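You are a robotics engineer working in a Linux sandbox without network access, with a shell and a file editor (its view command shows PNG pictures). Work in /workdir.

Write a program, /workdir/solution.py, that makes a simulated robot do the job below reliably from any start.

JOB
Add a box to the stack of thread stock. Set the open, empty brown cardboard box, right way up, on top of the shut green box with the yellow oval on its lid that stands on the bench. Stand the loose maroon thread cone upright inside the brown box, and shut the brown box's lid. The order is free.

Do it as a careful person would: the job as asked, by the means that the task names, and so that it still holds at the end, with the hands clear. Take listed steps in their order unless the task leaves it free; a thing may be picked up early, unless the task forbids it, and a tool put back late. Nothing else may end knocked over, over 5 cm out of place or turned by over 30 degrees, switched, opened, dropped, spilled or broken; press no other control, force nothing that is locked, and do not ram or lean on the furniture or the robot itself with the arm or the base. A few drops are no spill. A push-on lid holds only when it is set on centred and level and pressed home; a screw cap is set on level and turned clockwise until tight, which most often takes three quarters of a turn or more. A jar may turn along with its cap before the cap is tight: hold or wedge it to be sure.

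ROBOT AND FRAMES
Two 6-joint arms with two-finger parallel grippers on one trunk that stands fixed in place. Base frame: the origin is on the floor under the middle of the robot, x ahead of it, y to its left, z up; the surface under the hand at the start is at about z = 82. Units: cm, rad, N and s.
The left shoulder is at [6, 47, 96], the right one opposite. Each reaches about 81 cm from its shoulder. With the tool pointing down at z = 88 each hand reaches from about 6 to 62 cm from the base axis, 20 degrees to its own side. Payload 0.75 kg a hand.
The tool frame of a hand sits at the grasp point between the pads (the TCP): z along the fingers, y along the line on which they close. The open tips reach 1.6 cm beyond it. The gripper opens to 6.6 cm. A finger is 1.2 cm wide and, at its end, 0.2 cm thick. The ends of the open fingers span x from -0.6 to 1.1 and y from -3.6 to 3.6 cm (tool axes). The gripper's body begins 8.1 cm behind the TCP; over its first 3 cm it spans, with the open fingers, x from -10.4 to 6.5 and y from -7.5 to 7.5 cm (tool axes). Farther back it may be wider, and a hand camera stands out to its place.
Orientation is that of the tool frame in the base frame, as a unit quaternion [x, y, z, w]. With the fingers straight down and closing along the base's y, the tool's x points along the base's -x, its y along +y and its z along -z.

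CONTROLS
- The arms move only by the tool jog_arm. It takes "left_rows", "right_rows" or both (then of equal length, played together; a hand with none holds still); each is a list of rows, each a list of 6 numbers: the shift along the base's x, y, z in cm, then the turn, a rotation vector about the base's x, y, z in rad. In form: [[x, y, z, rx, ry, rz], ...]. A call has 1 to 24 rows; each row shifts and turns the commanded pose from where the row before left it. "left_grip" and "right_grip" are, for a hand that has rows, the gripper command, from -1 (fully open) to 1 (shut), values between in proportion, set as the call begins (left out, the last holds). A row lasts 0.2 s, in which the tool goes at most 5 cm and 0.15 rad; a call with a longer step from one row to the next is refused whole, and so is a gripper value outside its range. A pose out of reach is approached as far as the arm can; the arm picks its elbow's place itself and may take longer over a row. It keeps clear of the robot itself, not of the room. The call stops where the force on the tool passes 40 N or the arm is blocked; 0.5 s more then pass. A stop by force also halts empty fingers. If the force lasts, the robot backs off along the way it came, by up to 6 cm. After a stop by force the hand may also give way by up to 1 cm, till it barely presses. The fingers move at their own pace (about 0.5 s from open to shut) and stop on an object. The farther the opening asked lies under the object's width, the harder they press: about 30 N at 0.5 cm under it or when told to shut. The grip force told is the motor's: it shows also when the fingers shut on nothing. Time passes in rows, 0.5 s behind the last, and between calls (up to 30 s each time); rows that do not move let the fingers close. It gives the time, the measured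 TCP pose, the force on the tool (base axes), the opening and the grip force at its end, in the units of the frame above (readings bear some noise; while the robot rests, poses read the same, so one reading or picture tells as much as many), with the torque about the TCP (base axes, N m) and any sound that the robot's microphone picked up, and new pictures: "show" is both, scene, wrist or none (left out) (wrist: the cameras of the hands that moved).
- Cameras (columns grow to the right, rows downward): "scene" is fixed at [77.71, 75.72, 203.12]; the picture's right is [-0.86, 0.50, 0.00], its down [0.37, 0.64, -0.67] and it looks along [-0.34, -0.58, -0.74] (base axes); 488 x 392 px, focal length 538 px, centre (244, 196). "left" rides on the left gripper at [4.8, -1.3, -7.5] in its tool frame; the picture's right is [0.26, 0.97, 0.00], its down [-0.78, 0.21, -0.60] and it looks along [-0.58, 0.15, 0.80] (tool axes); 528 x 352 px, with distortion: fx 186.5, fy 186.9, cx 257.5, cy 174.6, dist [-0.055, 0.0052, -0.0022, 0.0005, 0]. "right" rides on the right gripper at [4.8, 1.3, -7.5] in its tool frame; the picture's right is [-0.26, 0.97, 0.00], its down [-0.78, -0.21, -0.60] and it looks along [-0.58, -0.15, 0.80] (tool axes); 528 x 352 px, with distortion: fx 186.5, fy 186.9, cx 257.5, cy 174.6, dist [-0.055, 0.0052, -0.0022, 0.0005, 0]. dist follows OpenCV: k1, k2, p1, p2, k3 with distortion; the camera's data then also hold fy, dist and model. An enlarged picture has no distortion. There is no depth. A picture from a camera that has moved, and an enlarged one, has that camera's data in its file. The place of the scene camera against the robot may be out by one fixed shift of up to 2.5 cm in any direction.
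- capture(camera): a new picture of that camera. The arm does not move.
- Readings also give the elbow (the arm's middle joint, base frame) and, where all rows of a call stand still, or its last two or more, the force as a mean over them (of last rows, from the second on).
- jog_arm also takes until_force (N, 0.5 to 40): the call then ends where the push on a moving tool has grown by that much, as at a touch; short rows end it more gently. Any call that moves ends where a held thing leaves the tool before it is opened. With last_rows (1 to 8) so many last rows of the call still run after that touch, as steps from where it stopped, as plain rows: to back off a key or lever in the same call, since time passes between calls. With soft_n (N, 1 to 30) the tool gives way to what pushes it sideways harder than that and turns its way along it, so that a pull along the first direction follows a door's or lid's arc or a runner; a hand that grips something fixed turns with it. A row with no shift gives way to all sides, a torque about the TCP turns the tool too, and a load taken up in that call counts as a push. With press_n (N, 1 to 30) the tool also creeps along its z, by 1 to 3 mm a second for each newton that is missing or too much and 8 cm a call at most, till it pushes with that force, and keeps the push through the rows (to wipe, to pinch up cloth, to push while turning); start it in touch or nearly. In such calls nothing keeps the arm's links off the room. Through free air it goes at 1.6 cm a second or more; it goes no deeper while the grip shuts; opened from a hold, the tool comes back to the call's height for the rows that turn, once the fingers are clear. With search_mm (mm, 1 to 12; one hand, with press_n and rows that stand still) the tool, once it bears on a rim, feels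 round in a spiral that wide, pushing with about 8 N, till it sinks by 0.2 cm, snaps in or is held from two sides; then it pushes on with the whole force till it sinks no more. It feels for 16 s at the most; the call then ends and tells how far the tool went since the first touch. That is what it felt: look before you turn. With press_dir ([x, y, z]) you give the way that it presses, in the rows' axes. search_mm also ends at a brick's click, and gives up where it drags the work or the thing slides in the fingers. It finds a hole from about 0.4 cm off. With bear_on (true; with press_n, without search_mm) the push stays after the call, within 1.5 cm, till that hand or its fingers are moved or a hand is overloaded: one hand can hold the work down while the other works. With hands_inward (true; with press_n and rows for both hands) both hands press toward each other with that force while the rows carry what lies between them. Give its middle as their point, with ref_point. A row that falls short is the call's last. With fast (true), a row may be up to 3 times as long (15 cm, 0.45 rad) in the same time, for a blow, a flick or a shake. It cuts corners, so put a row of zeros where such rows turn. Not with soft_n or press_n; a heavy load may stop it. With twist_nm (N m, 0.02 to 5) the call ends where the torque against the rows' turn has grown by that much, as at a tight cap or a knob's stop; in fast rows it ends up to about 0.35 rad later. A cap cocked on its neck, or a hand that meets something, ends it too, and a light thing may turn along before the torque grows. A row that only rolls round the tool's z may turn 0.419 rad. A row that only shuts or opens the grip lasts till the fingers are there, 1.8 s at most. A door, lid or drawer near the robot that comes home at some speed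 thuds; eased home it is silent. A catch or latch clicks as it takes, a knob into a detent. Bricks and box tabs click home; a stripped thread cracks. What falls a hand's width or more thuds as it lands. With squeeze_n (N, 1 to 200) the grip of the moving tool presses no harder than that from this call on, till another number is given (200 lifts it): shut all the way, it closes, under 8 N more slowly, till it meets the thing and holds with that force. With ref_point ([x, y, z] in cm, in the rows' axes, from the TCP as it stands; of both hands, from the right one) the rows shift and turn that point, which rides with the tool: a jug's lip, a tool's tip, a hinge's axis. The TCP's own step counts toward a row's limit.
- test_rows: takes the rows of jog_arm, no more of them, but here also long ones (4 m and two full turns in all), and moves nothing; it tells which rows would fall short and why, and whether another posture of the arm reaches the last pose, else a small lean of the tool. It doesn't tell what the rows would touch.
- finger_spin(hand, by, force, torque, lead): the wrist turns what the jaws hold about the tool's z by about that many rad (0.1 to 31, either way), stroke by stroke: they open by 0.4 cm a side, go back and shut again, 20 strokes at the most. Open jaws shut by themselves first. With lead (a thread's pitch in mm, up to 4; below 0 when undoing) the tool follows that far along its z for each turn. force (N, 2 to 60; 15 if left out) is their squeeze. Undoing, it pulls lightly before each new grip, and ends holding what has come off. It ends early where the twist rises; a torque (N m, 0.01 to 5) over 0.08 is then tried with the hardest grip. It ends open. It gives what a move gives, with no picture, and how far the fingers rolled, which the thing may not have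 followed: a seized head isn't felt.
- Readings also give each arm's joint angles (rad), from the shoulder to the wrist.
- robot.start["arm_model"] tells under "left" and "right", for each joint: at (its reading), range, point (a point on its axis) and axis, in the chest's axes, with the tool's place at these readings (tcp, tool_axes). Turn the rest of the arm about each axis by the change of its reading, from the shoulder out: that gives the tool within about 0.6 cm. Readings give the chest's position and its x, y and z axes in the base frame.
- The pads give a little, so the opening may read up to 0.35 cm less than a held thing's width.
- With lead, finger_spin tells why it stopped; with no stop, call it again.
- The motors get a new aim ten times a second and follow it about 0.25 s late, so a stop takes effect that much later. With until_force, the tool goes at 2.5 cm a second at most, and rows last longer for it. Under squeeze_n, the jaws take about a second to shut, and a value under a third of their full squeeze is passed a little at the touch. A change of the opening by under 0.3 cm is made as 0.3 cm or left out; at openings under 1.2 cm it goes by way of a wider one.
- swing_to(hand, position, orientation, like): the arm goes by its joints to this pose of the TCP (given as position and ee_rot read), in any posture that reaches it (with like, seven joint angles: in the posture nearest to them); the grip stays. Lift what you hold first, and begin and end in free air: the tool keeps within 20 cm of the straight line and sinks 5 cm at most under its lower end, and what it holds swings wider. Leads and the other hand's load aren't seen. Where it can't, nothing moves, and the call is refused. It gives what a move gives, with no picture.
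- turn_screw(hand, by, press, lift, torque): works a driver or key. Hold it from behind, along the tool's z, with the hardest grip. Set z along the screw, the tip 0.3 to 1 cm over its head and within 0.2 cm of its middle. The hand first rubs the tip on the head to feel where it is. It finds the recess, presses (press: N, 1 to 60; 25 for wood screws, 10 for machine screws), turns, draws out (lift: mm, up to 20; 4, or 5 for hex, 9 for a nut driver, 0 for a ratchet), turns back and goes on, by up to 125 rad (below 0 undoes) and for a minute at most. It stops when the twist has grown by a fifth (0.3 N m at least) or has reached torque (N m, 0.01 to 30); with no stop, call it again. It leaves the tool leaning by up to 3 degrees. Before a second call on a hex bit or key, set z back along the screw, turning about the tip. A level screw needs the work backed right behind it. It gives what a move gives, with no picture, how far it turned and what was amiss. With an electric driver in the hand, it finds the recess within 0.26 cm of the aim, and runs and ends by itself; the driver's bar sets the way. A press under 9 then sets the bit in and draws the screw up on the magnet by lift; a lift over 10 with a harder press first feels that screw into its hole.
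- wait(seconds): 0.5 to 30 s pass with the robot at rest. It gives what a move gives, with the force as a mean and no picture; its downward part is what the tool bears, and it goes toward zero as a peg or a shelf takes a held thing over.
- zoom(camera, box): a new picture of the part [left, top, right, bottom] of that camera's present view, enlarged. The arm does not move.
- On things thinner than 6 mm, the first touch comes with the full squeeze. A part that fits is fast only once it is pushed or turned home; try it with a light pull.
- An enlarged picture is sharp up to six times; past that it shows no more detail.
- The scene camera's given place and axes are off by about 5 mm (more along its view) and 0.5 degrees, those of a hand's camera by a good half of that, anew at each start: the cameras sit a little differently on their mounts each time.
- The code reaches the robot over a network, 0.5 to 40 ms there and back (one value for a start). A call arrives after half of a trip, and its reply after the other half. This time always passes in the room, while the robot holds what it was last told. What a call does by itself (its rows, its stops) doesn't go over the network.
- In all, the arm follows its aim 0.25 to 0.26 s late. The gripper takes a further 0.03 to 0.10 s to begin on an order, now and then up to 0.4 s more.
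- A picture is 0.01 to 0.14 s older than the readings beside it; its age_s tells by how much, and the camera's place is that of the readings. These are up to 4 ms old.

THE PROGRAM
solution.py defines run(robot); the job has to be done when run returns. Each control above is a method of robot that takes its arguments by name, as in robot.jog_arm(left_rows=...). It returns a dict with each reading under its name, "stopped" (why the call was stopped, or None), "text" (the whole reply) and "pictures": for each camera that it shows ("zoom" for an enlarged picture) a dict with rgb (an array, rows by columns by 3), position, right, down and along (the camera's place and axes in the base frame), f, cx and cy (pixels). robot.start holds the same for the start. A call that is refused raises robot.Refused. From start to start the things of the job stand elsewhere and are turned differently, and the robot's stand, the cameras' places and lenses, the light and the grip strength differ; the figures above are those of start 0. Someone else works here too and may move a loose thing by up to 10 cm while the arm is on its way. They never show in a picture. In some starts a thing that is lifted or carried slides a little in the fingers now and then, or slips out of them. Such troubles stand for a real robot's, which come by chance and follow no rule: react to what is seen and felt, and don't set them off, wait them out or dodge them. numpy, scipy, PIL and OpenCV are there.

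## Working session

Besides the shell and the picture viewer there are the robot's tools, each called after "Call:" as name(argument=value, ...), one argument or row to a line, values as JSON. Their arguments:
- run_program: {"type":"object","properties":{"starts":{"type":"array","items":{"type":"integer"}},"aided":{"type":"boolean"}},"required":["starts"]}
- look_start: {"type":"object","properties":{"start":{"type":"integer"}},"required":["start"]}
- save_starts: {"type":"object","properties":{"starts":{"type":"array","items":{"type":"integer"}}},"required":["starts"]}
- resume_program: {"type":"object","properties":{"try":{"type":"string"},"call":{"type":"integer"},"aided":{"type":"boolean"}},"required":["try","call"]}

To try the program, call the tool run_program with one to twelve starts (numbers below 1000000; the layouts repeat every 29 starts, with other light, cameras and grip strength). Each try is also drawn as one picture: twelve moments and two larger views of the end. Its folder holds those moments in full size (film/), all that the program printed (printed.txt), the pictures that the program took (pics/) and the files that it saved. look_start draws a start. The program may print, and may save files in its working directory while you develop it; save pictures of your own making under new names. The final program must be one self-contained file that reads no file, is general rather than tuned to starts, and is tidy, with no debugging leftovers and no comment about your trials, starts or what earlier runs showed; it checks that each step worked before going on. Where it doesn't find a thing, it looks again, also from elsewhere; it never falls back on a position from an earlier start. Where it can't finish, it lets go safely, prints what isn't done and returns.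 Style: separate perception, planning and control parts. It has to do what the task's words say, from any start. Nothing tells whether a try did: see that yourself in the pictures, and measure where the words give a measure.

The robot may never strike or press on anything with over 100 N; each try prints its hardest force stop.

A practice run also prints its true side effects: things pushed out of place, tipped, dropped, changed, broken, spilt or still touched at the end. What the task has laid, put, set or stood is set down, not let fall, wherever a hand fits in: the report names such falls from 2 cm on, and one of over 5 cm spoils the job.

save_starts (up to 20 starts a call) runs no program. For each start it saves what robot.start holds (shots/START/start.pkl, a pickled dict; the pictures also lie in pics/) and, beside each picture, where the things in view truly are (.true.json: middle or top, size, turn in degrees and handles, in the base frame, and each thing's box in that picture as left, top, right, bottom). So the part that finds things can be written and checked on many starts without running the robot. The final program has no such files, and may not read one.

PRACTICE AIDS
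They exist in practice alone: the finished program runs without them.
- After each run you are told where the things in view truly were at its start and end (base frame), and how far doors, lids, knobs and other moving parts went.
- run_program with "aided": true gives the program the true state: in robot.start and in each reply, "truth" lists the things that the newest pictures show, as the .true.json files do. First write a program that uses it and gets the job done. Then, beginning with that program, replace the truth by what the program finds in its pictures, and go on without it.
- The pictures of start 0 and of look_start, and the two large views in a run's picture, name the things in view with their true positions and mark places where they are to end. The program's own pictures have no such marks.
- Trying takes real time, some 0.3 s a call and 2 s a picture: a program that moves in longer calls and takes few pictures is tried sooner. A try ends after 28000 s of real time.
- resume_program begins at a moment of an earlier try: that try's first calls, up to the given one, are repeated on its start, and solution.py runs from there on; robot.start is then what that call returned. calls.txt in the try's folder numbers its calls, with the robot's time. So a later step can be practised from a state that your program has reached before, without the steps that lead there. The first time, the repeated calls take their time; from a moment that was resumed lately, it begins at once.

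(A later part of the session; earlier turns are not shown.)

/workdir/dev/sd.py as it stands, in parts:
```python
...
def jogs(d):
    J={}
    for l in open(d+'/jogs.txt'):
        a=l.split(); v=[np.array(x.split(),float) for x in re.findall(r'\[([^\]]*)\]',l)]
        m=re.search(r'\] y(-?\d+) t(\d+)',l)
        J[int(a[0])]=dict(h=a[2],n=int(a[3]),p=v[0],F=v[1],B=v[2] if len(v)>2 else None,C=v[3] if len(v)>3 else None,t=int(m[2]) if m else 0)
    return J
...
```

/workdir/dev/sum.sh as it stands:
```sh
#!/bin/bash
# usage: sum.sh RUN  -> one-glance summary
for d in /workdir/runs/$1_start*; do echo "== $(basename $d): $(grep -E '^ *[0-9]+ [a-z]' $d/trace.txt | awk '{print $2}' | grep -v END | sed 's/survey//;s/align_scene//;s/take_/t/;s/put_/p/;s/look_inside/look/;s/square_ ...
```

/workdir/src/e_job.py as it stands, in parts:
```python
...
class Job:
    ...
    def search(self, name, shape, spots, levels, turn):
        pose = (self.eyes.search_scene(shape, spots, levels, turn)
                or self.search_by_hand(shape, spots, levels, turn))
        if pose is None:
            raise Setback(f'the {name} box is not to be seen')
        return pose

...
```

Call:
run_program(
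  starts=[211,66,68,83,84,85,86,87,88,89,95,97],
  aided=true,
)

```text
start 211: the program ran to its end; ended at 268 s after 221 calls; force stops 0; side effects: none; picture: runs/034_start211/film.png
truly, at the start (base frame, cm): old empty box middle [51.0, -26.9, 86.8], turned 125.0 degrees; top of the Tajuleem box of red thread top [45.0, 0.0, 93.8], turned -90.0 degrees; thread cone middle [35.1, 27.8, 86.4], turned 19.0 degrees; heap box top [51.0, -26.9, 82.3], turned 125.0 degrees; lid middle [55.7, -33.6, 98.0], turned to 110.0 degrees (shut 0.0, open 130.0); lid middle [45.0, -0.6, 93.6], turned to -0.0 degrees (shut 0.0, open 130.0); Tajuleem box of red thread middle [45.0, 0.0, 87.7], turned -90.0 degrees; index card middle [55.5, 48.5, 82.1], turned -90.0 degrees
truly, at the end (base frame, cm): old empty box middle [44.2, 0.2, 98.6], turned -90.0 degrees; top of the Tajuleem box of red thread top [45.0, 0.1, 93.8], turned -90.0 degrees; thread cone middle [42.0, -2.0, 98.5], turned -30.0 degrees; heap box top [44.2, 0.2, 94.1], turned -90.0 degrees; lid middle [44.2, -0.4, 103.6], turned to -0.0 degrees (shut 0.0, open 130.0); stationery drawer middle [44.6, -48.0, 70.2], slid to 0.0 (shut 0.0, open 32.0)
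truly, parts that move: lid turns from 0 (shut) to 130 (open) degrees: 110 at the start, 110 to 110 on the way, 110 at the end; lid turns from 0 (shut) to 130 (open) degrees: -0 at the start, -0 to -0 on the way, -0 at the end; supplies drawer slides from 0 (shut) to 320 (open) mm: 0 at the start, 0 to 0 on the way, 0 at the end; lid turns from 0 (shut) to 130 (open) degrees: 110 at the start, -0 to 112.8 on the way, -0 at the end; stationery drawer slides from 0 (shut) to 320 (open) mm: 0 at the start, 0 to 0 on the way, 0 at the end; sample drawer slides from 0 (shut) to 320 (open) mm: 0 at the start, 0 to 0 on the way, 0 at the end; shop scale tare button slides from 0 (shut) to 2 (open) mm: -0 at the start, -0 to -0 on the way, -0 at the end; lid turns from 0 (shut) to 130 (open) degrees: 112.4 at the start, 112.4 to 112.4 on the way, 112.4 at the end
Done.

start 66: the program ran to its end; ended at 240 s after 198 calls; force stops 0; side effects: none; picture: runs/034_start66/film.png
truly, at the start (base frame, cm): old empty box middle [51.0, -26.9, 86.8], turned 125.0 degrees; top of the Tajuleem box of red thread top [45.0, 0.0, 93.8], turned -90.0 degrees; thread cone middle [35.1, 27.8, 86.4], turned 19.0 degrees; heap box top [51.0, -26.9, 82.3], turned 125.0 degrees; lid middle [55.7, -33.6, 98.0], turned to 110.0 degrees (shut 0.0, open 130.0); lid middle [45.0, -0.6, 93.6], turned to -0.0 degrees (shut 0.0, open 130.0); index card middle [55.5, 48.5, 82.1], turned -90.0 degrees; Tajuleem box of red thread middle [45.0, 0.0, 87.7], turned -90.0 degrees
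truly, at the end (base frame, cm): old empty box middle [44.3, 0.7, 98.6], turned -89.0 degrees; top of the Tajuleem box of red thread top [45.0, 0.0, 93.8], turned -90.0 degrees; thread cone middle [42.6, -1.5, 98.5], turned -16.0 degrees; heap box top [44.3, 0.7, 94.1], turned -89.0 degrees; lid middle [44.3, 0.2, 103.6], turned to -0.0 degrees (shut 0.0, open 130.0); index card middle [55.5, 48.5, 82.1], turned -90.0 degrees; rubber stamp middle [56.0, 33.0, 85.9], turned -90.0 degrees; nail brush middle [57.0, 64.0, 83.7], turned -90.0 degrees; stationery drawer middle [44.6, -48.0, 70.2], slid to 0.0 (shut 0.0, open 32.0)
truly, parts that move: lid turns from 0 (shut) to 130 (open) degrees: 110 at the start, 110 to 110 on the way, 110 at the end; lid turns from 0 (shut) to 130 (open) degrees: -0 at the start, -0 to -0 on the way, -0 at the end; supplies drawer slides from 0 (shut) to 320 (open) mm: 0 at the start, 0 to 0 on the way, 0 at the end; lid turns from 0 (shut) to 130 (open) degrees: 110 at the start, -0 to 110.4 on the way, -0 at the end; stationery drawer slides from 0 (shut) to 320 (open) mm: 0 at the start, 0 to 0 on the way, 0 at the end; sample drawer slides from 0 (shut) to 320 (open) mm: 0 at the start, 0 to 0 on the way, 0 at the end; lid turns from 0 (shut) to 130 (open) degrees: 110.3 at the start, 110.3 to 110.3 on the way, 110.3 at the end; lid turns from 0 (shut) to 130 (open) degrees: 110.3 at the start, 110.3 to 110.3 on the way, 110.3 at the end
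Done.

start 68: the program ran to its end; ended at 254 s after 211 calls; force stops 0; side effects: none; picture: runs/034_start68/film.png
truly, at the start (base frame, cm): old empty box middle [51.8, -26.5, 86.8], turned 130.0 degrees; top of the Tajuleem box of red thread top [40.0, 0.0, 93.8], turned -90.0 degrees; thread cone middle [37.0, 17.2, 86.4], turned -158.0 degrees; heap box top [51.8, -26.5, 82.3], turned 130.0 degrees; lid middle [57.0, -32.8, 98.0], turned to 110.0 degrees (shut 0.0, open 130.0); lid middle [40.0, -0.6, 93.6], turned to -0.0 degrees (shut 0.0, open 130.0); Tajuleem box of red thread middle [40.0, 0.0, 87.7], turned -90.0 degrees; index card middle [50.5, 48.5, 82.1], turned -90.0 degrees; rubber stamp middle [51.0, 33.0, 85.9], turned -90.0 degrees; nail brush middle [52.0, 64.0, 83.7], turned -90.0 degrees; fresh shade label middle [59.5, 48.5, 82.2], turned -90.0 degrees; label backing card middle [59.5, 48.5, 82.1], turned 180.0 degrees
truly, at the end (base frame, cm): old empty box middle [40.2, 0.4, 98.6], turned -91.0 degrees; thread cone middle [37.9, -1.1, 98.5], turned -176.0 degrees; heap box top [40.2, 0.4, 94.1], turned -91.0 degrees; lid middle [40.1, -0.1, 103.6], turned to -0.0 degrees (shut 0.0, open 130.0); index card middle [50.5, 48.5, 82.1], turned -90.0 degrees; rubber stamp middle [51.0, 33.0, 85.9], turned -90.0 degrees; fresh shade label middle [59.5, 48.5, 82.2], turned -90.0 degrees; label backing card middle [59.5, 48.5, 82.1], turned 180.0 degrees; stationery drawer middle [39.6, -48.0, 70.2], slid to 0.0 (shut 0.0, open 32.0); shop scale tare button middle [64.7, 56.0, 88.4], slid to -0.0 (shut 0.0, open 0.2)
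truly, parts that move: lid turns from 0 (shut) to 130 (open) degrees: 110 at the start, 110 to 110 on the way, 110 at the end; lid turns from 0 (shut) to 130 (open) degrees: -0 at the start, -0 to -0 on the way, -0 at the end; shop scale tare button slides from 0 (shut) to 2 (open) mm: -0 at the start, -0 to -0 on the way, -0 at the end; supplies drawer slides from 0 (shut) to 320 (open) mm: 0 at the start, 0 to 0 on the way, 0 at the end; lid turns from 0 (shut) to 130 (open) degrees: 110 at the start, -0 to 110.6 on the way, -0 at the end; stationery drawer slides from 0 (shut) to 320 (open) mm: 0 at the start, 0 to 0 on the way, 0 at the end; sample drawer slides from 0 (shut) to 320 (open) mm: 0 at the start, 0 to 0 on the way, 0 at the end; lid turns from 0 (shut) to 130 (open) degrees: 110.2 at the start, 110.2 to 110.2 on the way, 110.2 at the end
Done.

start 83: the program ran to its end; ended at 249 s after 213 calls; force stops 0; side effects: none; picture: runs/034_start83/film.png
truly, at the start (base frame, cm): old empty box middle [51.6, -27.7, 86.8], turned 161.0 degrees; top of the Tajuleem box of red thread top [40.0, 5.0, 93.8], turned -90.0 degrees; thread cone middle [39.0, 34.3, 86.4], turned 23.0 degrees; lid middle [59.3, -30.3, 98.0], turned to 110.0 degrees (shut 0.0, open 130.0); rubber stamp middle [51.0, 38.0, 85.9], turned -90.0 degrees; lid middle [40.0, 4.4, 93.6], turned to -0.0 degrees (shut 0.0, open 130.0); index card middle [50.5, 53.5, 82.1], turned -90.0 degrees; fresh shade label middle [59.5, 53.5, 82.2], turned -90.0 degrees; label backing card middle [59.5, 53.5, 82.1], turned -180.0 degrees; shop scale tare button middle [64.6, 61.0, 88.4], slid to -0.0 (shut 0.0, open 0.2); thread cone middle [59.0, 27.0, 87.4], turned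 20.0 degrees; nail brush middle [52.0, 69.0, 83.7], turned -90.0 degrees; Tajuleem box of red thread middle [40.0, 5.0, 87.7], turned -90.0 degrees; ink pad middle [66.0, 41.0, 82.8], turned -90.0 degrees; thread cone middle [67.0, 28.0, 87.4], turned 70.0 degrees; spent cardboard core middle [51.0, 80.0, 87.4], turned 180.0 degrees
truly, at the end (base frame, cm): old empty box middle [40.7, 5.8, 98.6], turned -88.0 degrees; thread cone middle [38.9, 4.7, 98.5], turned 4.0 degrees; lid middle [40.7, 5.3, 103.6], turned to -0.0 degrees (shut 0.0, open 130.0); rubber stamp middle [51.0, 38.0, 85.9], turned -90.0 degrees; index card middle [50.5, 53.5, 82.1], turned -90.0 degrees; nail brush middle [52.0, 69.0, 83.7], turned -90.0 degrees; thread cone middle [59.0, 27.0, 87.4], turned 20.0 degrees; thread cone middle [74.0, -46.4, 113.8], turned -53.0 degrees; thread cone middle [74.0, -41.6, 113.8], turned -90.0 degrees; stationery drawer middle [39.6, -43.0, 70.2], slid to 0.0 (shut 0.0, open 32.0)
truly, parts that move: lid turns from 0 (shut) to 130 (open) degrees: 110 at the start, 110 to 110 on the way, 110 at the end; lid turns from 0 (shut) to 130 (open) degrees: -0 at the start, -0 to -0 on the way, -0 at the end; shop scale tare button slides from 0 (shut) to 2 (open) mm: -0 at the start, -0 to -0 on the way, -0 at the end; lid turns from 0 (shut) to 130 (open) degrees: 110 at the start, -0 to 113.4 on the way, -0 at the end; stationery drawer slides from 0 (shut) to 320 (open) mm: 0 at the start, 0 to 0 on the way, 0 at the end; sample drawer slides from 0 (shut) to 320 (open) mm: 0 at the start, 0 to 0 on the way, 0 at the end; supplies drawer slides from 0 (shut) to 320 (open) mm: 0 at the start, 0 to 0 on the way, 0 at the end; lid turns from 0 (shut) to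 130 (open) degrees: 110 at the start, 110 to 110 on the way, 110 at the end
Done.

start 84: the program ran to its end; ended at 265 s after 213 calls; force stops 0; side effects: none; picture: runs/034_start84/film.png
truly, at the start (base frame, cm): old empty box middle [56.8, -23.1, 86.8], turned -129.0 degrees; top of the Tajuleem box of red thread top [50.0, 0.0, 93.8], turned -90.0 degrees; thread cone middle [35.9, 17.3, 86.4], turned -84.0 degrees; heap box top [56.8, -23.1, 82.3], turned -129.0 degrees; lid middle [61.9, -16.8, 98.0], turned to 110.0 degrees (shut 0.0, open 130.0); thread cone middle [40.0, -2.4, 87.7], turned -53.0 degrees; lid middle [50.0, -0.6, 93.6], turned to -0.0 degrees (shut 0.0, open 130.0); thread cone middle [40.0, 2.7, 87.7], turned -90.0 degrees; Tajuleem box of red thread middle [50.0, 0.0, 87.7], turned -90.0 degrees
truly, at the end (base frame, cm): old empty box middle [49.9, 0.7, 98.6], turned -91.0 degrees; top of the Tajuleem box of red thread top [50.0, 0.0, 93.8], turned -90.0 degrees; thread cone middle [47.7, -0.8, 98.5], turned -104.0 degrees; heap box top [49.9, 0.7, 94.1], turned -91.0 degrees; lid middle [49.8, 0.2, 103.6], turned to -0.0 degrees (shut 0.0, open 130.0); index card middle [60.5, 48.5, 82.1], turned -90.0 degrees; rubber stamp middle [61.0, 33.0, 85.9], turned -90.0 degrees
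truly, parts that move: lid turns from 0 (shut) to 130 (open) degrees: 110 at the start, 110 to 110 on the way, 110 at the end; lid turns from 0 (shut) to 130 (open) degrees: -0 at the start, -0 to -0 on the way, -0 at the end; lid turns from 0 (shut) to 130 (open) degrees: 110 at the start, -0 to 110.2 on the way, -0 at the end; sample drawer slides from 0 (shut) to 320 (open) mm: 0 at the start, 0 to 0 on the way, 0 at the end; shop scale tare button slides from 0 (shut) to 2 (open) mm: -0 at the start, -0 to -0 on the way, -0 at the end; supplies drawer slides from 0 (shut) to 320 (open) mm: 0 at the start, 0 to 0 on the way, 0 at the end; lid turns from 0 (shut) to 130 (open) degrees: 110 at the start, 110 to 110 on the way, 110 at the end; lid turns from 0 (shut) to 130 (open) degrees: 110 at the start, 110 to 110 on the way, 110 at the end
Done.

start 85: the program ran to its end; ended at 378 s after 332 calls; force stops 0; side effects: none; picture: runs/034_start85/film.png
truly, at the start (base frame, cm): old empty box middle [59.4, -22.3, 86.8], turned -172.0 degrees; top of the Tajuleem box of red thread top [45.0, 5.0, 93.8], turned -90.0 degrees; thread cone middle [53.0, 20.7, 86.4], turned -4.0 degrees; heap box top [59.4, -22.3, 82.3], turned -172.0 degrees; lid middle [67.5, -21.1, 98.0], turned to 110.0 degrees (shut 0.0, open 130.0); lid middle [45.0, 4.4, 93.6], turned to -0.0 degrees (shut 0.0, open 130.0); Tajuleem box of red thread middle [45.0, 5.0, 87.7], turned -90.0 degrees; rubber stamp middle [56.0, 38.0, 85.9], turned -90.0 degrees; index card middle [55.5, 53.5, 82.1], turned -90.0 degrees
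truly, at the end (base frame, cm): old empty box middle [45.9, 5.6, 98.6], turned -91.0 degrees; thread cone middle [43.9, 4.0, 98.5], turned -51.0 degrees; lid middle [45.9, 5.1, 103.6], turned to -0.0 degrees (shut 0.0, open 130.0); rubber stamp middle [56.0, 38.0, 85.9], turned -90.0 degrees; index card middle [55.5, 53.5, 82.1], turned -90.0 degrees; stationery drawer middle [44.6, -43.0, 70.2], slid to 0.0 (shut 0.0, open 32.0)
truly, parts that move: lid turns from 0 (shut) to 130 (open) degrees: 110 at the start, 110 to 110 on the way, 110 at the end; lid turns from 0 (shut) to 130 (open) degrees: -0 at the start, -0 to -0 on the way, -0 at the end; supplies drawer slides from 0 (shut) to 320 (open) mm: 0 at the start, 0 to 0 on the way, 0 at the end; lid turns from 0 (shut) to 130 (open) degrees: 110 at the start, -0 to 110.4 on the way, -0 at the end; sample drawer slides from 0 (shut) to 320 (open) mm: 0 at the start, 0 to 0 on the way, 0 at the end; lid turns from 0 (shut) to 130 (open) degrees: -0 at the start, -0 to -0 on the way, -0 at the end; stationery drawer slides from 0 (shut) to 320 (open) mm: 0 at the start, 0 to 0 on the way, 0 at the end; lid turns from 0 (shut) to 130 (open) degrees: 110 at the start, 110 to 110 on the way, 110 at the end
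Setback: the left arm stopped: stopped in row 5 (left hand): the held thing left the tool; the commanded pose is now the measured one
Done.

start 86: the program ran to its end; ended at 299 s after 249 calls; force stops 0; side effects: none; picture: runs/034_start86/film.png
truly, at the start (base frame, cm): old empty box middle [49.8, -17.8, 86.8], turned 151.0 degrees; top of the Tajuleem box of red thread top [45.0, 5.0, 93.8], turned -90.0 degrees; thread cone middle [32.1, 15.2, 86.4], turned 15.0 degrees; heap box top [49.8, -17.8, 82.3], turned 151.0 degrees; lid middle [56.9, -21.8, 98.0], turned to 110.0 degrees (shut 0.0, open 130.0); lid middle [45.0, 4.4, 93.6], turned to -0.0 degrees (shut 0.0, open 130.0); rubber stamp middle [56.0, 38.0, 85.9], turned -90.0 degrees; index card middle [55.5, 53.5, 82.1], turned -90.0 degrees; Tajuleem box of red thread middle [45.0, 5.0, 87.7], turned -90.0 degrees; fresh shade label middle [64.5, 53.5, 82.2], turned -90.0 degrees; label backing card middle [64.5, 53.5, 82.1], turned -180.0 degrees; nail brush middle [57.0, 69.0, 83.7], turned -90.0 degrees; shop scale tare button middle [69.6, 61.0, 88.4], slid to -0.0 (shut 0.0, open 0.2); ink pad middle [71.0, 41.0, 82.8], turned -90.0 degrees
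truly, at the end (base frame, cm): old empty box middle [45.0, 5.5, 98.6], turned -90.0 degrees; thread cone middle [43.0, 4.1, 98.5], turned 5.0 degrees; lid middle [45.0, 4.9, 103.6], turned to -0.0 degrees (shut 0.0, open 130.0); index card middle [55.5, 53.5, 82.1], turned -90.0 degrees; nail brush middle [57.0, 69.0, 83.7], turned -90.0 degrees
truly, parts that move: lid turns from 0 (shut) to 130 (open) degrees: 110 at the start, 110 to 110 on the way, 110 at the end; lid turns from 0 (shut) to 130 (open) degrees: -0 at the start, -0 to -0 on the way, -0 at the end; shop scale tare button slides from 0 (shut) to 2 (open) mm: -0 at the start, -0 to -0 on the way, -0 at the end; lid turns from 0 (shut) to 130 (open) degrees: 110 at the start, -0 to 111 on the way, -0 at the end; stationery drawer slides from 0 (shut) to 320 (open) mm: 0 at the start, 0 to 0 on the way, 0 at the end; sample drawer slides from 0 (shut) to 320 (open) mm: 0 at the start, 0 to 0 on the way, 0 at the end; lid turns from 0 (shut) to 130 (open) degrees: 110.6 at the start, 110.6 to 110.6 on the way, 110.6 at the end; lid turns from 0 (shut) to 130 (open) degrees: 110.6 at the start, 110.6 to 110.6 on the way, 110.6 at the end
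Done.

start 87: the program ran to its end; ended at 291 s after 245 calls; force stops 0; side effects: none; picture: runs/034_start87/film.png
truly, at the start (base frame, cm): old empty box middle [48.6, -29.2, 86.8], turned 114.0 degrees; top of the Tajuleem box of red thread top [45.0, 5.0, 93.8], turned -90.0 degrees; thread cone middle [37.8, 23.2, 86.4], turned 59.0 degrees; heap box top [48.6, -29.2, 82.3], turned 114.0 degrees; lid middle [52.0, -36.6, 98.0], turned to 110.0 degrees (shut 0.0, open 130.0); lid middle [45.0, 4.4, 93.6], turned to -0.0 degrees (shut 0.0, open 130.0); rubber stamp middle [56.0, 38.0, 85.9], turned -90.0 degrees; index card middle [55.5, 53.5, 82.1], turned -90.0 degrees
truly, at the end (base frame, cm): old empty box middle [45.1, 5.4, 98.6], turned -91.0 degrees; thread cone middle [42.9, 4.0, 98.5], turned 37.0 degrees; lid middle [45.1, 4.9, 103.6], turned to -0.0 degrees (shut 0.0, open 130.0); index card middle [55.5, 53.5, 82.1], turned -90.0 degrees; stationery drawer middle [44.6, -43.0, 70.2], slid to 0.0 (shut 0.0, open 32.0); nail brush middle [57.0, 69.0, 83.7], turned -90.0 degrees
truly, parts that move: lid turns from 0 (shut) to 130 (open) degrees: 110 at the start, 110 to 110 on the way, 110 at the end; lid turns from 0 (shut) to 130 (open) degrees: -0 at the start, -0 to -0 on the way, -0 at the end; supplies drawer slides from 0 (shut) to 320 (open) mm: 0 at the start, 0 to 0 on the way, 0 at the end; lid turns from 0 (shut) to 130 (open) degrees: 110 at the start, -0 to 111.8 on the way, -0 at the end; stationery drawer slides from 0 (shut) to 320 (open) mm: 0 at the start, 0 to 0 on the way, 0 at the end; sample drawer slides from 0 (shut) to 320 (open) mm: 0 at the start, 0 to 0 on the way, 0 at the end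; lid turns from 0 (shut) to 130 (open) degrees: 111 at the start, 111 to 111 on the way, 111 at the end; lid turns from 0 (shut) to 130 (open) degrees: 111 at the start, 111 to 111 on the way, 111 at the end
Done.

start 88: the program ran to its end; ended at 311 s after 266 calls; force stops 0; side effects: none; picture: runs/034_start88/film.png
truly, at the start (base frame, cm): old empty box middle [55.4, -17.3, 86.8], turned 142.0 degrees; top of the Tajuleem box of red thread top [50.0, 10.0, 93.8], turned -90.0 degrees; thread cone middle [50.9, 40.8, 86.4], turned 99.0 degrees; heap box top [55.4, -17.3, 82.3], turned 142.0 degrees; lid middle [61.8, -22.4, 98.0], turned to 110.0 degrees (shut 0.0, open 130.0); thread cone middle [40.0, 12.7, 87.7], turned -90.0 degrees; lid middle [50.0, 9.4, 93.6], turned to -0.0 degrees (shut 0.0, open 130.0); Tajuleem box of red thread middle [50.0, 10.0, 87.7], turned -90.0 degrees
truly, at the end (base frame, cm): old empty box middle [50.4, 10.0, 98.6], turned -90.0 degrees; thread cone middle [46.8, 9.6, 98.5], turned 43.0 degrees; lid middle [50.4, 9.5, 103.6], turned to -0.0 degrees (shut 0.0, open 130.0)
truly, parts that move: lid turns from 0 (shut) to 130 (open) degrees: 110 at the start, 110 to 110 on the way, 110 at the end; lid turns from 0 (shut) to 130 (open) degrees: -0 at the start, -0 to -0 on the way, -0 at the end; lid turns from 0 (shut) to 130 (open) degrees: 110 at the start, -0 to 115.6 on the way, -0 at the end; sample drawer slides from 0 (shut) to 320 (open) mm: 0 at the start, 0 to 0 on the way, 0 at the end; supplies drawer slides from 0 (shut) to 320 (open) mm: 0 at the start, 0 to 0 on the way, 0 at the end; lid turns from 0 (shut) to 130 (open) degrees: 111.9 at the start, 111.9 to 111.9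 on the way, 111.9 at the end; lid turns from 0 (shut) to 130 (open) degrees: 111.9 at the start, 111.9 to 111.9 on the way, 111.9 at the end; lid turns from 0 (shut) to 130 (open) degrees: 111.9 at the start, 111.9 to 111.9 on the way, 111.9 at the end
Setback: the cone is no longer where it was
Done.

start 89: the program ran to its end; ended at 295 s after 246 calls; force stops 0; side effects: none; picture: runs/034_start89/film.png
truly, at the start (base frame, cm): old empty box middle [61.5, -27.1, 86.8], turned 127.0 degrees; top of the Tajuleem box of red thread top [50.0, 5.0, 93.8], turned -90.0 degrees; thread cone middle [41.3, 20.1, 86.4], turned 101.0 degrees; lid middle [66.4, -33.7, 98.0], turned to 110.0 degrees (shut 0.0, open 130.0); thread cone middle [40.0, 2.5, 87.7], turned -53.0 degrees; lid middle [50.0, 4.4, 93.6], turned to -0.0 degrees (shut 0.0, open 130.0); thread cone middle [40.0, 7.6, 87.7], turned -90.0 degrees; Tajuleem box of red thread middle [50.0, 5.0, 87.7], turned -90.0 degrees; rubber stamp middle [61.0, 38.0, 85.9], turned -90.0 degrees
truly, at the end (base frame, cm): old empty box middle [49.8, 5.1, 98.6], turned -91.0 degrees; thread cone middle [47.5, 3.8, 98.5], turned 75.0 degrees; lid middle [49.7, 4.5, 103.6], turned to -0.0 degrees (shut 0.0, open 130.0); index card middle [60.5, 53.5, 82.1], turned -90.0 degrees
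truly, parts that move: lid turns from 0 (shut) to 130 (open) degrees: 110 at the start, 110 to 110 on the way, 110 at the end; lid turns from 0 (shut) to 130 (open) degrees: -0 at the start, -0 to -0 on the way, -0 at the end; lid turns from 0 (shut) to 130 (open) degrees: 110 at the start, -0 to 111.9 on the way, -0 at the end; sample drawer slides from 0 (shut) to 320 (open) mm: 0 at the start, 0 to 0 on the way, 0 at the end; stationery drawer slides from 0 (shut) to 320 (open) mm: 0 at the start, 0 to 0 on the way, 0 at the end; lid turns from 0 (shut) to 130 (open) degrees: 110.3 at the start, 110.3 to 110.3 on the way, 110.3 at the end; lid turns from 0 (shut) to 130 (open) degrees: 110.3 at the start, 110.3 to 110.3 on the way, 110.3 at the end; lid turns from 0 (shut) to 130 (open) degrees: 110.3 at the start, 110.3 to 110.3 on the way, 110.3 at the end
Done.

start 95: the program ran to its end; ended at 287 s after 249 calls; force stops 0; side effects: none; picture: runs/034_start95/film.png
truly, at the start (base frame, cm): old empty box middle [51.0, -26.9, 86.8], turned 125.0 degrees; top of the Tajuleem box of red thread top [45.0, 0.0, 93.8], turned -90.0 degrees; thread cone middle [35.1, 27.8, 86.4], turned 19.0 degrees; heap box top [51.0, -26.9, 82.3], turned 125.0 degrees; lid middle [55.7, -33.6, 98.0], turned to 110.0 degrees (shut 0.0, open 130.0); index card middle [55.5, 48.5, 82.1], turned -90.0 degrees; lid middle [45.0, -0.6, 93.6], turned to -0.0 degrees (shut 0.0, open 130.0)
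truly, at the end (base frame, cm): old empty box middle [44.2, 0.3, 98.6], turned -88.0 degrees; top of the Tajuleem box of red thread top [45.0, 0.0, 93.8], turned -90.0 degrees; thread cone middle [42.9, -1.9, 98.5], turned -14.0 degrees; heap box top [44.2, 0.3, 94.1], turned -88.0 degrees; lid middle [44.3, -0.3, 103.6], turned to -0.0 degrees (shut 0.0, open 130.0); stationery drawer middle [44.6, -48.0, 70.2], slid to 0.0 (shut 0.0, open 32.0)
truly, parts that move: lid turns from 0 (shut) to 130 (open) degrees: 110 at the start, 110 to 110 on the way, 110 at the end; lid turns from 0 (shut) to 130 (open) degrees: -0 at the start, -0 to -0 on the way, -0 at the end; supplies drawer slides from 0 (shut) to 320 (open) mm: 0 at the start, 0 to 0 on the way, 0 at the end; lid turns from 0 (shut) to 130 (open) degrees: 110 at the start, -0 to 110.8 on the way, -0 at the end; stationery drawer slides from 0 (shut) to 320 (open) mm: 0 at the start, 0 to 0 on the way, 0 at the end; sample drawer slides from 0 (shut) to 320 (open) mm: 0 at the start, 0 to 0 on the way, 0 at the end; lid turns from 0 (shut) to 130 (open) degrees: 110.4 at the start, 110.4 to 110.4 on the way, 110.4 at the end; lid turns from 0 (shut) to 130 (open) degrees: 110.4 at the start, 110.4 to 110.4 on the way, 110.4 at the end
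Done.

start 97: the program ran to its end; ended at 255 s after 208 calls; force stops 0; side effects: none; picture: runs/034_start97/film.png
truly, at the start (base frame, cm): old empty box middle [51.8, -26.5, 86.8], turned 130.0 degrees; top of the Tajuleem box of red thread top [40.0, 0.0, 93.8], turned -90.0 degrees; thread cone middle [37.0, 17.2, 86.4], turned -158.0 degrees; heap box top [51.8, -26.5, 82.3], turned 130.0 degrees; lid middle [57.0, -32.8, 98.0], turned to 110.0 degrees (shut 0.0, open 130.0); lid middle [40.0, -0.6, 93.6], turned to -0.0 degrees (shut 0.0, open 130.0); index card middle [50.5, 48.5, 82.1], turned -90.0 degrees; rubber stamp middle [51.0, 33.0, 85.9], turned -90.0 degrees; Tajuleem box of red thread middle [40.0, 0.0, 87.7], turned -90.0 degrees; nail brush middle [52.0, 64.0, 83.7], turned -90.0 degrees; fresh shade label middle [59.5, 48.5, 82.2], turned -90.0 degrees; label backing card middle [59.5, 48.5, 82.1], turned 180.0 degrees
truly, at the end (base frame, cm): old empty box middle [39.5, 0.3, 98.6], turned -92.0 degrees; top of the Tajuleem box of red thread top [40.0, 0.0, 93.8], turned -90.0 degrees; thread cone middle [37.4, -1.1, 98.5], turned -176.0 degrees; heap box top [39.5, 0.3, 94.1], turned -92.0 degrees; lid middle [39.5, -0.2, 103.6], turned to -0.0 degrees (shut 0.0, open 130.0); index card middle [50.5, 48.5, 82.1], turned -90.0 degrees; rubber stamp middle [51.0, 33.0, 85.9], turned -90.0 degrees; nail brush middle [52.0, 64.0, 83.7], turned -90.0 degrees; fresh shade label middle [59.5, 48.5, 82.2], turned -90.0 degrees; label backing card middle [59.5, 48.5, 82.1], turned 180.0 degrees; shop scale tare button middle [64.7, 56.0, 88.4], slid to -0.0 (shut 0.0, open 0.2); stationery drawer middle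 [39.6, -48.0, 70.2], slid to 0.0 (shut 0.0, open 32.0); thread cone middle [73.9, -51.4, 113.8], turned -53.0 degrees
truly, parts that move: lid turns from 0 (shut) to 130 (open) degrees: 110 at the start, 110 to 110 on the way, 110 at the end; lid turns from 0 (shut) to 130 (open) degrees: -0 at the start, -0 to -0 on the way, -0 at the end; shop scale tare button slides from 0 (shut) to 2 (open) mm: -0 at the start, -0 to -0 on the way, -0 at the end; supplies drawer slides from 0 (shut) to 320 (open) mm: 0 at the start, 0 to 0 on the way, 0 at the end; lid turns from 0 (shut) to 130 (open) degrees: 110 at the start, -0 to 110.3 on the way, -0 at the end; stationery drawer slides from 0 (shut) to 320 (open) mm: 0 at the start, 0 to 0 on the way, 0 at the end; lid turns from 0 (shut) to 130 (open) degrees: 110.1 at the start, 110.1 to 110.1 on the way, 110.1 at the end; lid turns from 0 (shut) to 130 (open) degrees: 110.1 at the start, 110.1 to 110.1 on the way, 110.1 at the end
Done.
```

```bash
cd /workdir; bash dev/sum.sh 034; grep -h RESID runs/034_*/trace.txt | cut -c1-170; python dev/marg.py 034; cat > dev/gross.py <<'E'
import glob,re,sys
for f in sorted(glob.glob('/workdir/runs/%s_*/jogs.txt'%sys.argv[1])):
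    worst=0;at=None
    for l in open(f):
        m=re.search(r' s([\d.]+)/([\d.]+)',l)
        if m and 'held thing' not in l:
            d=abs(float(m[1])-float(m[2]))
            if d>worst: worst,at=d,l.split()[:3]
    print(f.split('/')[3],round(worst,1),at,end=' | ')
E
python dev/gross.py 034
```

```text
== 034_start211:   tcone tbox pbox pcone look lid sq 
221 END B/G[-0.1 -0.8 -0. ] y0 t0 C/B[ 2.2 -2.2 -0.1] t0 L-0 maxtilt 0 cpu 28
== 034_start66:   tcone tbox pbox pcone look lid sq 
198 END B/G[-0.7 -0.7 -0. ] y1 t0 C/B[ 2.2 -1.7 -0.1] t0 L-0 maxtilt 0 cpu 23
== 034_start68:   tcone tbox pbox pcone look lid sq 
211 END B/G[-0.4  0.2 -0. ] y-1 t0 C/B[ 1.5 -2.3 -0.1] t0 L-0 maxtilt 0 cpu 25
== 034_start83:   tcone tbox pbox pcone look lid sq 
184   SOUND ['heard: thud']
213 END B/G[-0.7  0.6 -0. ] y2 t0 C/B[ 1.  -1.8 -0.1] t0 L-0 maxtilt 0 cpu 24
== 034_start84:   tcone tbox pbox pcone look lid sq 
177   SOUND ['heard: thud']
213 END B/G[-0.7 -0.1 -0. ] y-1 t0 C/B[ 1.5 -2.2 -0.1] t0 L-0 maxtilt 0 cpu 31
== 034_start85:   tcone stand_cone tcone stand_cone recover tcone stand_cone tcone tbox pbox pcone look lid sq 
 73 SETBACK the left arm stopped: stopped in row 5 (left hand): the held thing left the tool; the commanded pose is now the measur
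332 END B/G[-0.6  0.9 -0. ] y-1 t0 C/B[ 1.6 -2.  -0.1] t0 L-0 maxtilt 0 cpu 35
== 034_start86:   tcone tbox pbox tbox pbox pcone look lid sq 
249 END B/G[-0.4  0.  -0. ] y0 t0 C/B[ 1.4 -2.  -0.1] t0 L-0 maxtilt 0 cpu 29
== 034_start87:   tcone tbox pbox tbox pbox pcone look lid sq 
245 END B/G[-0.4  0.1 -0. ] y-1 t0 C/B[ 1.4 -2.2 -0.1] t0 L-0 maxtilt 0 cpu 31
== 034_start88:   tcone recover tcone tbox pbox tbox pbox pcone look lid sq 
 17 SETBACK the cone is no longer where it was
266 END B/G[ 0.   0.4 -0. ] y0 t0 C/B[ 0.4 -3.6 -0.1] t0 L-0 maxtilt 0 cpu 34
== 034_start89:   tcone tbox pbox tbox pbox pcone look lid sq 
246 END B/G[-0.1 -0.3 -0. ] y-1 t0 C/B[ 1.3 -2.3 -0.1] t0 L-0 maxtilt 0 cpu 31
== 034_start95:   tcone tbox pbox tbox pbox pcone look lid sq 
217   SOUND ['heard: thud']
249 END B/G[-0.3 -0.8 -0. ] y2 t0 C/B[ 2.2 -1.4 -0.1] t0 L-0 maxtilt 0 cpu 30
== 034_start97:   tcone tbox pbox pcone look lid sq 
208 END B/G[-0.3 -0.5 -0. ] y-2 t0 C/B[ 1.5 -2.  -0.1] t0 L-0 maxtilt 0 cpu 31
 62   RESID right 0.1 cm 0.01 rad tol 0.5 joints [0.52, 0.37, 0.0, 1.47, 0.0, 1.36, -2.51] model [0.0, 1.37, 2.51]
 84   RESID right 0.4 cm 0.01 rad tol 1.2 joints [0.52, 0.33, 0.0, 1.29, 0.0, 1.58, -2.5] model [0.0, 1.58, 2.5]
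120   RESID right 1.0 cm 0.02 rad tol 0.5 joints [0.94, 0.7, 0.0, 0.8, 0.65, 0.88, -0.82] model [0.65, 0.88, 0.82]
034_start211 tilt10@take_box tilt13@put_box f29Bw0.39/122@put_cone f30Bw0.36/68@put_cone f31Bw0.40/88@put_cone F34@62
034_start66 F36@42
034_start68 
034_start83 
034_start84 F35@133
034_start85 W3.57 rel z0.5 t1 f59Bs0.41/112@shut_lid f61Bs0.41/113@square_up
034_start86 
034_start87 tilt7@take_box tilt11@put_box f20Bw0.38/106@take_box W3.63
034_start88 W3.65 tilt7@take_box tilt7@put_box F34@122
034_start89 tilt9@put_box
034_start95 f35Bw0.41/85@put_cone f36Bw0.36/75@put_cone
034_start97 f30Bw0.40/95@put_cone f31Bw0.36/88@put_cone
034_start211 0.7 ['98', '109s', 'right'] | 034_start66 0.6 ['29', '33s', 'left'] | 034_start68 0.7 ['59', '75s', 'right'] | 034_start83 0.7 ['30', '35s', 'left'] | 034_start84 0.6 ['29', '38s', 'left'] | 034_start85 1.2 ['268', '290s', 'left'] | 034_start86 0.7 ['36', '42s', 'left'] | 034_start87 0.8 ['101', '113s', 'right'] | 034_start88 0.9 ['257', '302s', 'left'] | 034_start89 0.7 ['85', '99s', 'right'] | 034_start95 0.7 ['41', '51s', 'right'] | 034_start97 0.7 ['27', '37s', 'left'] | 
```

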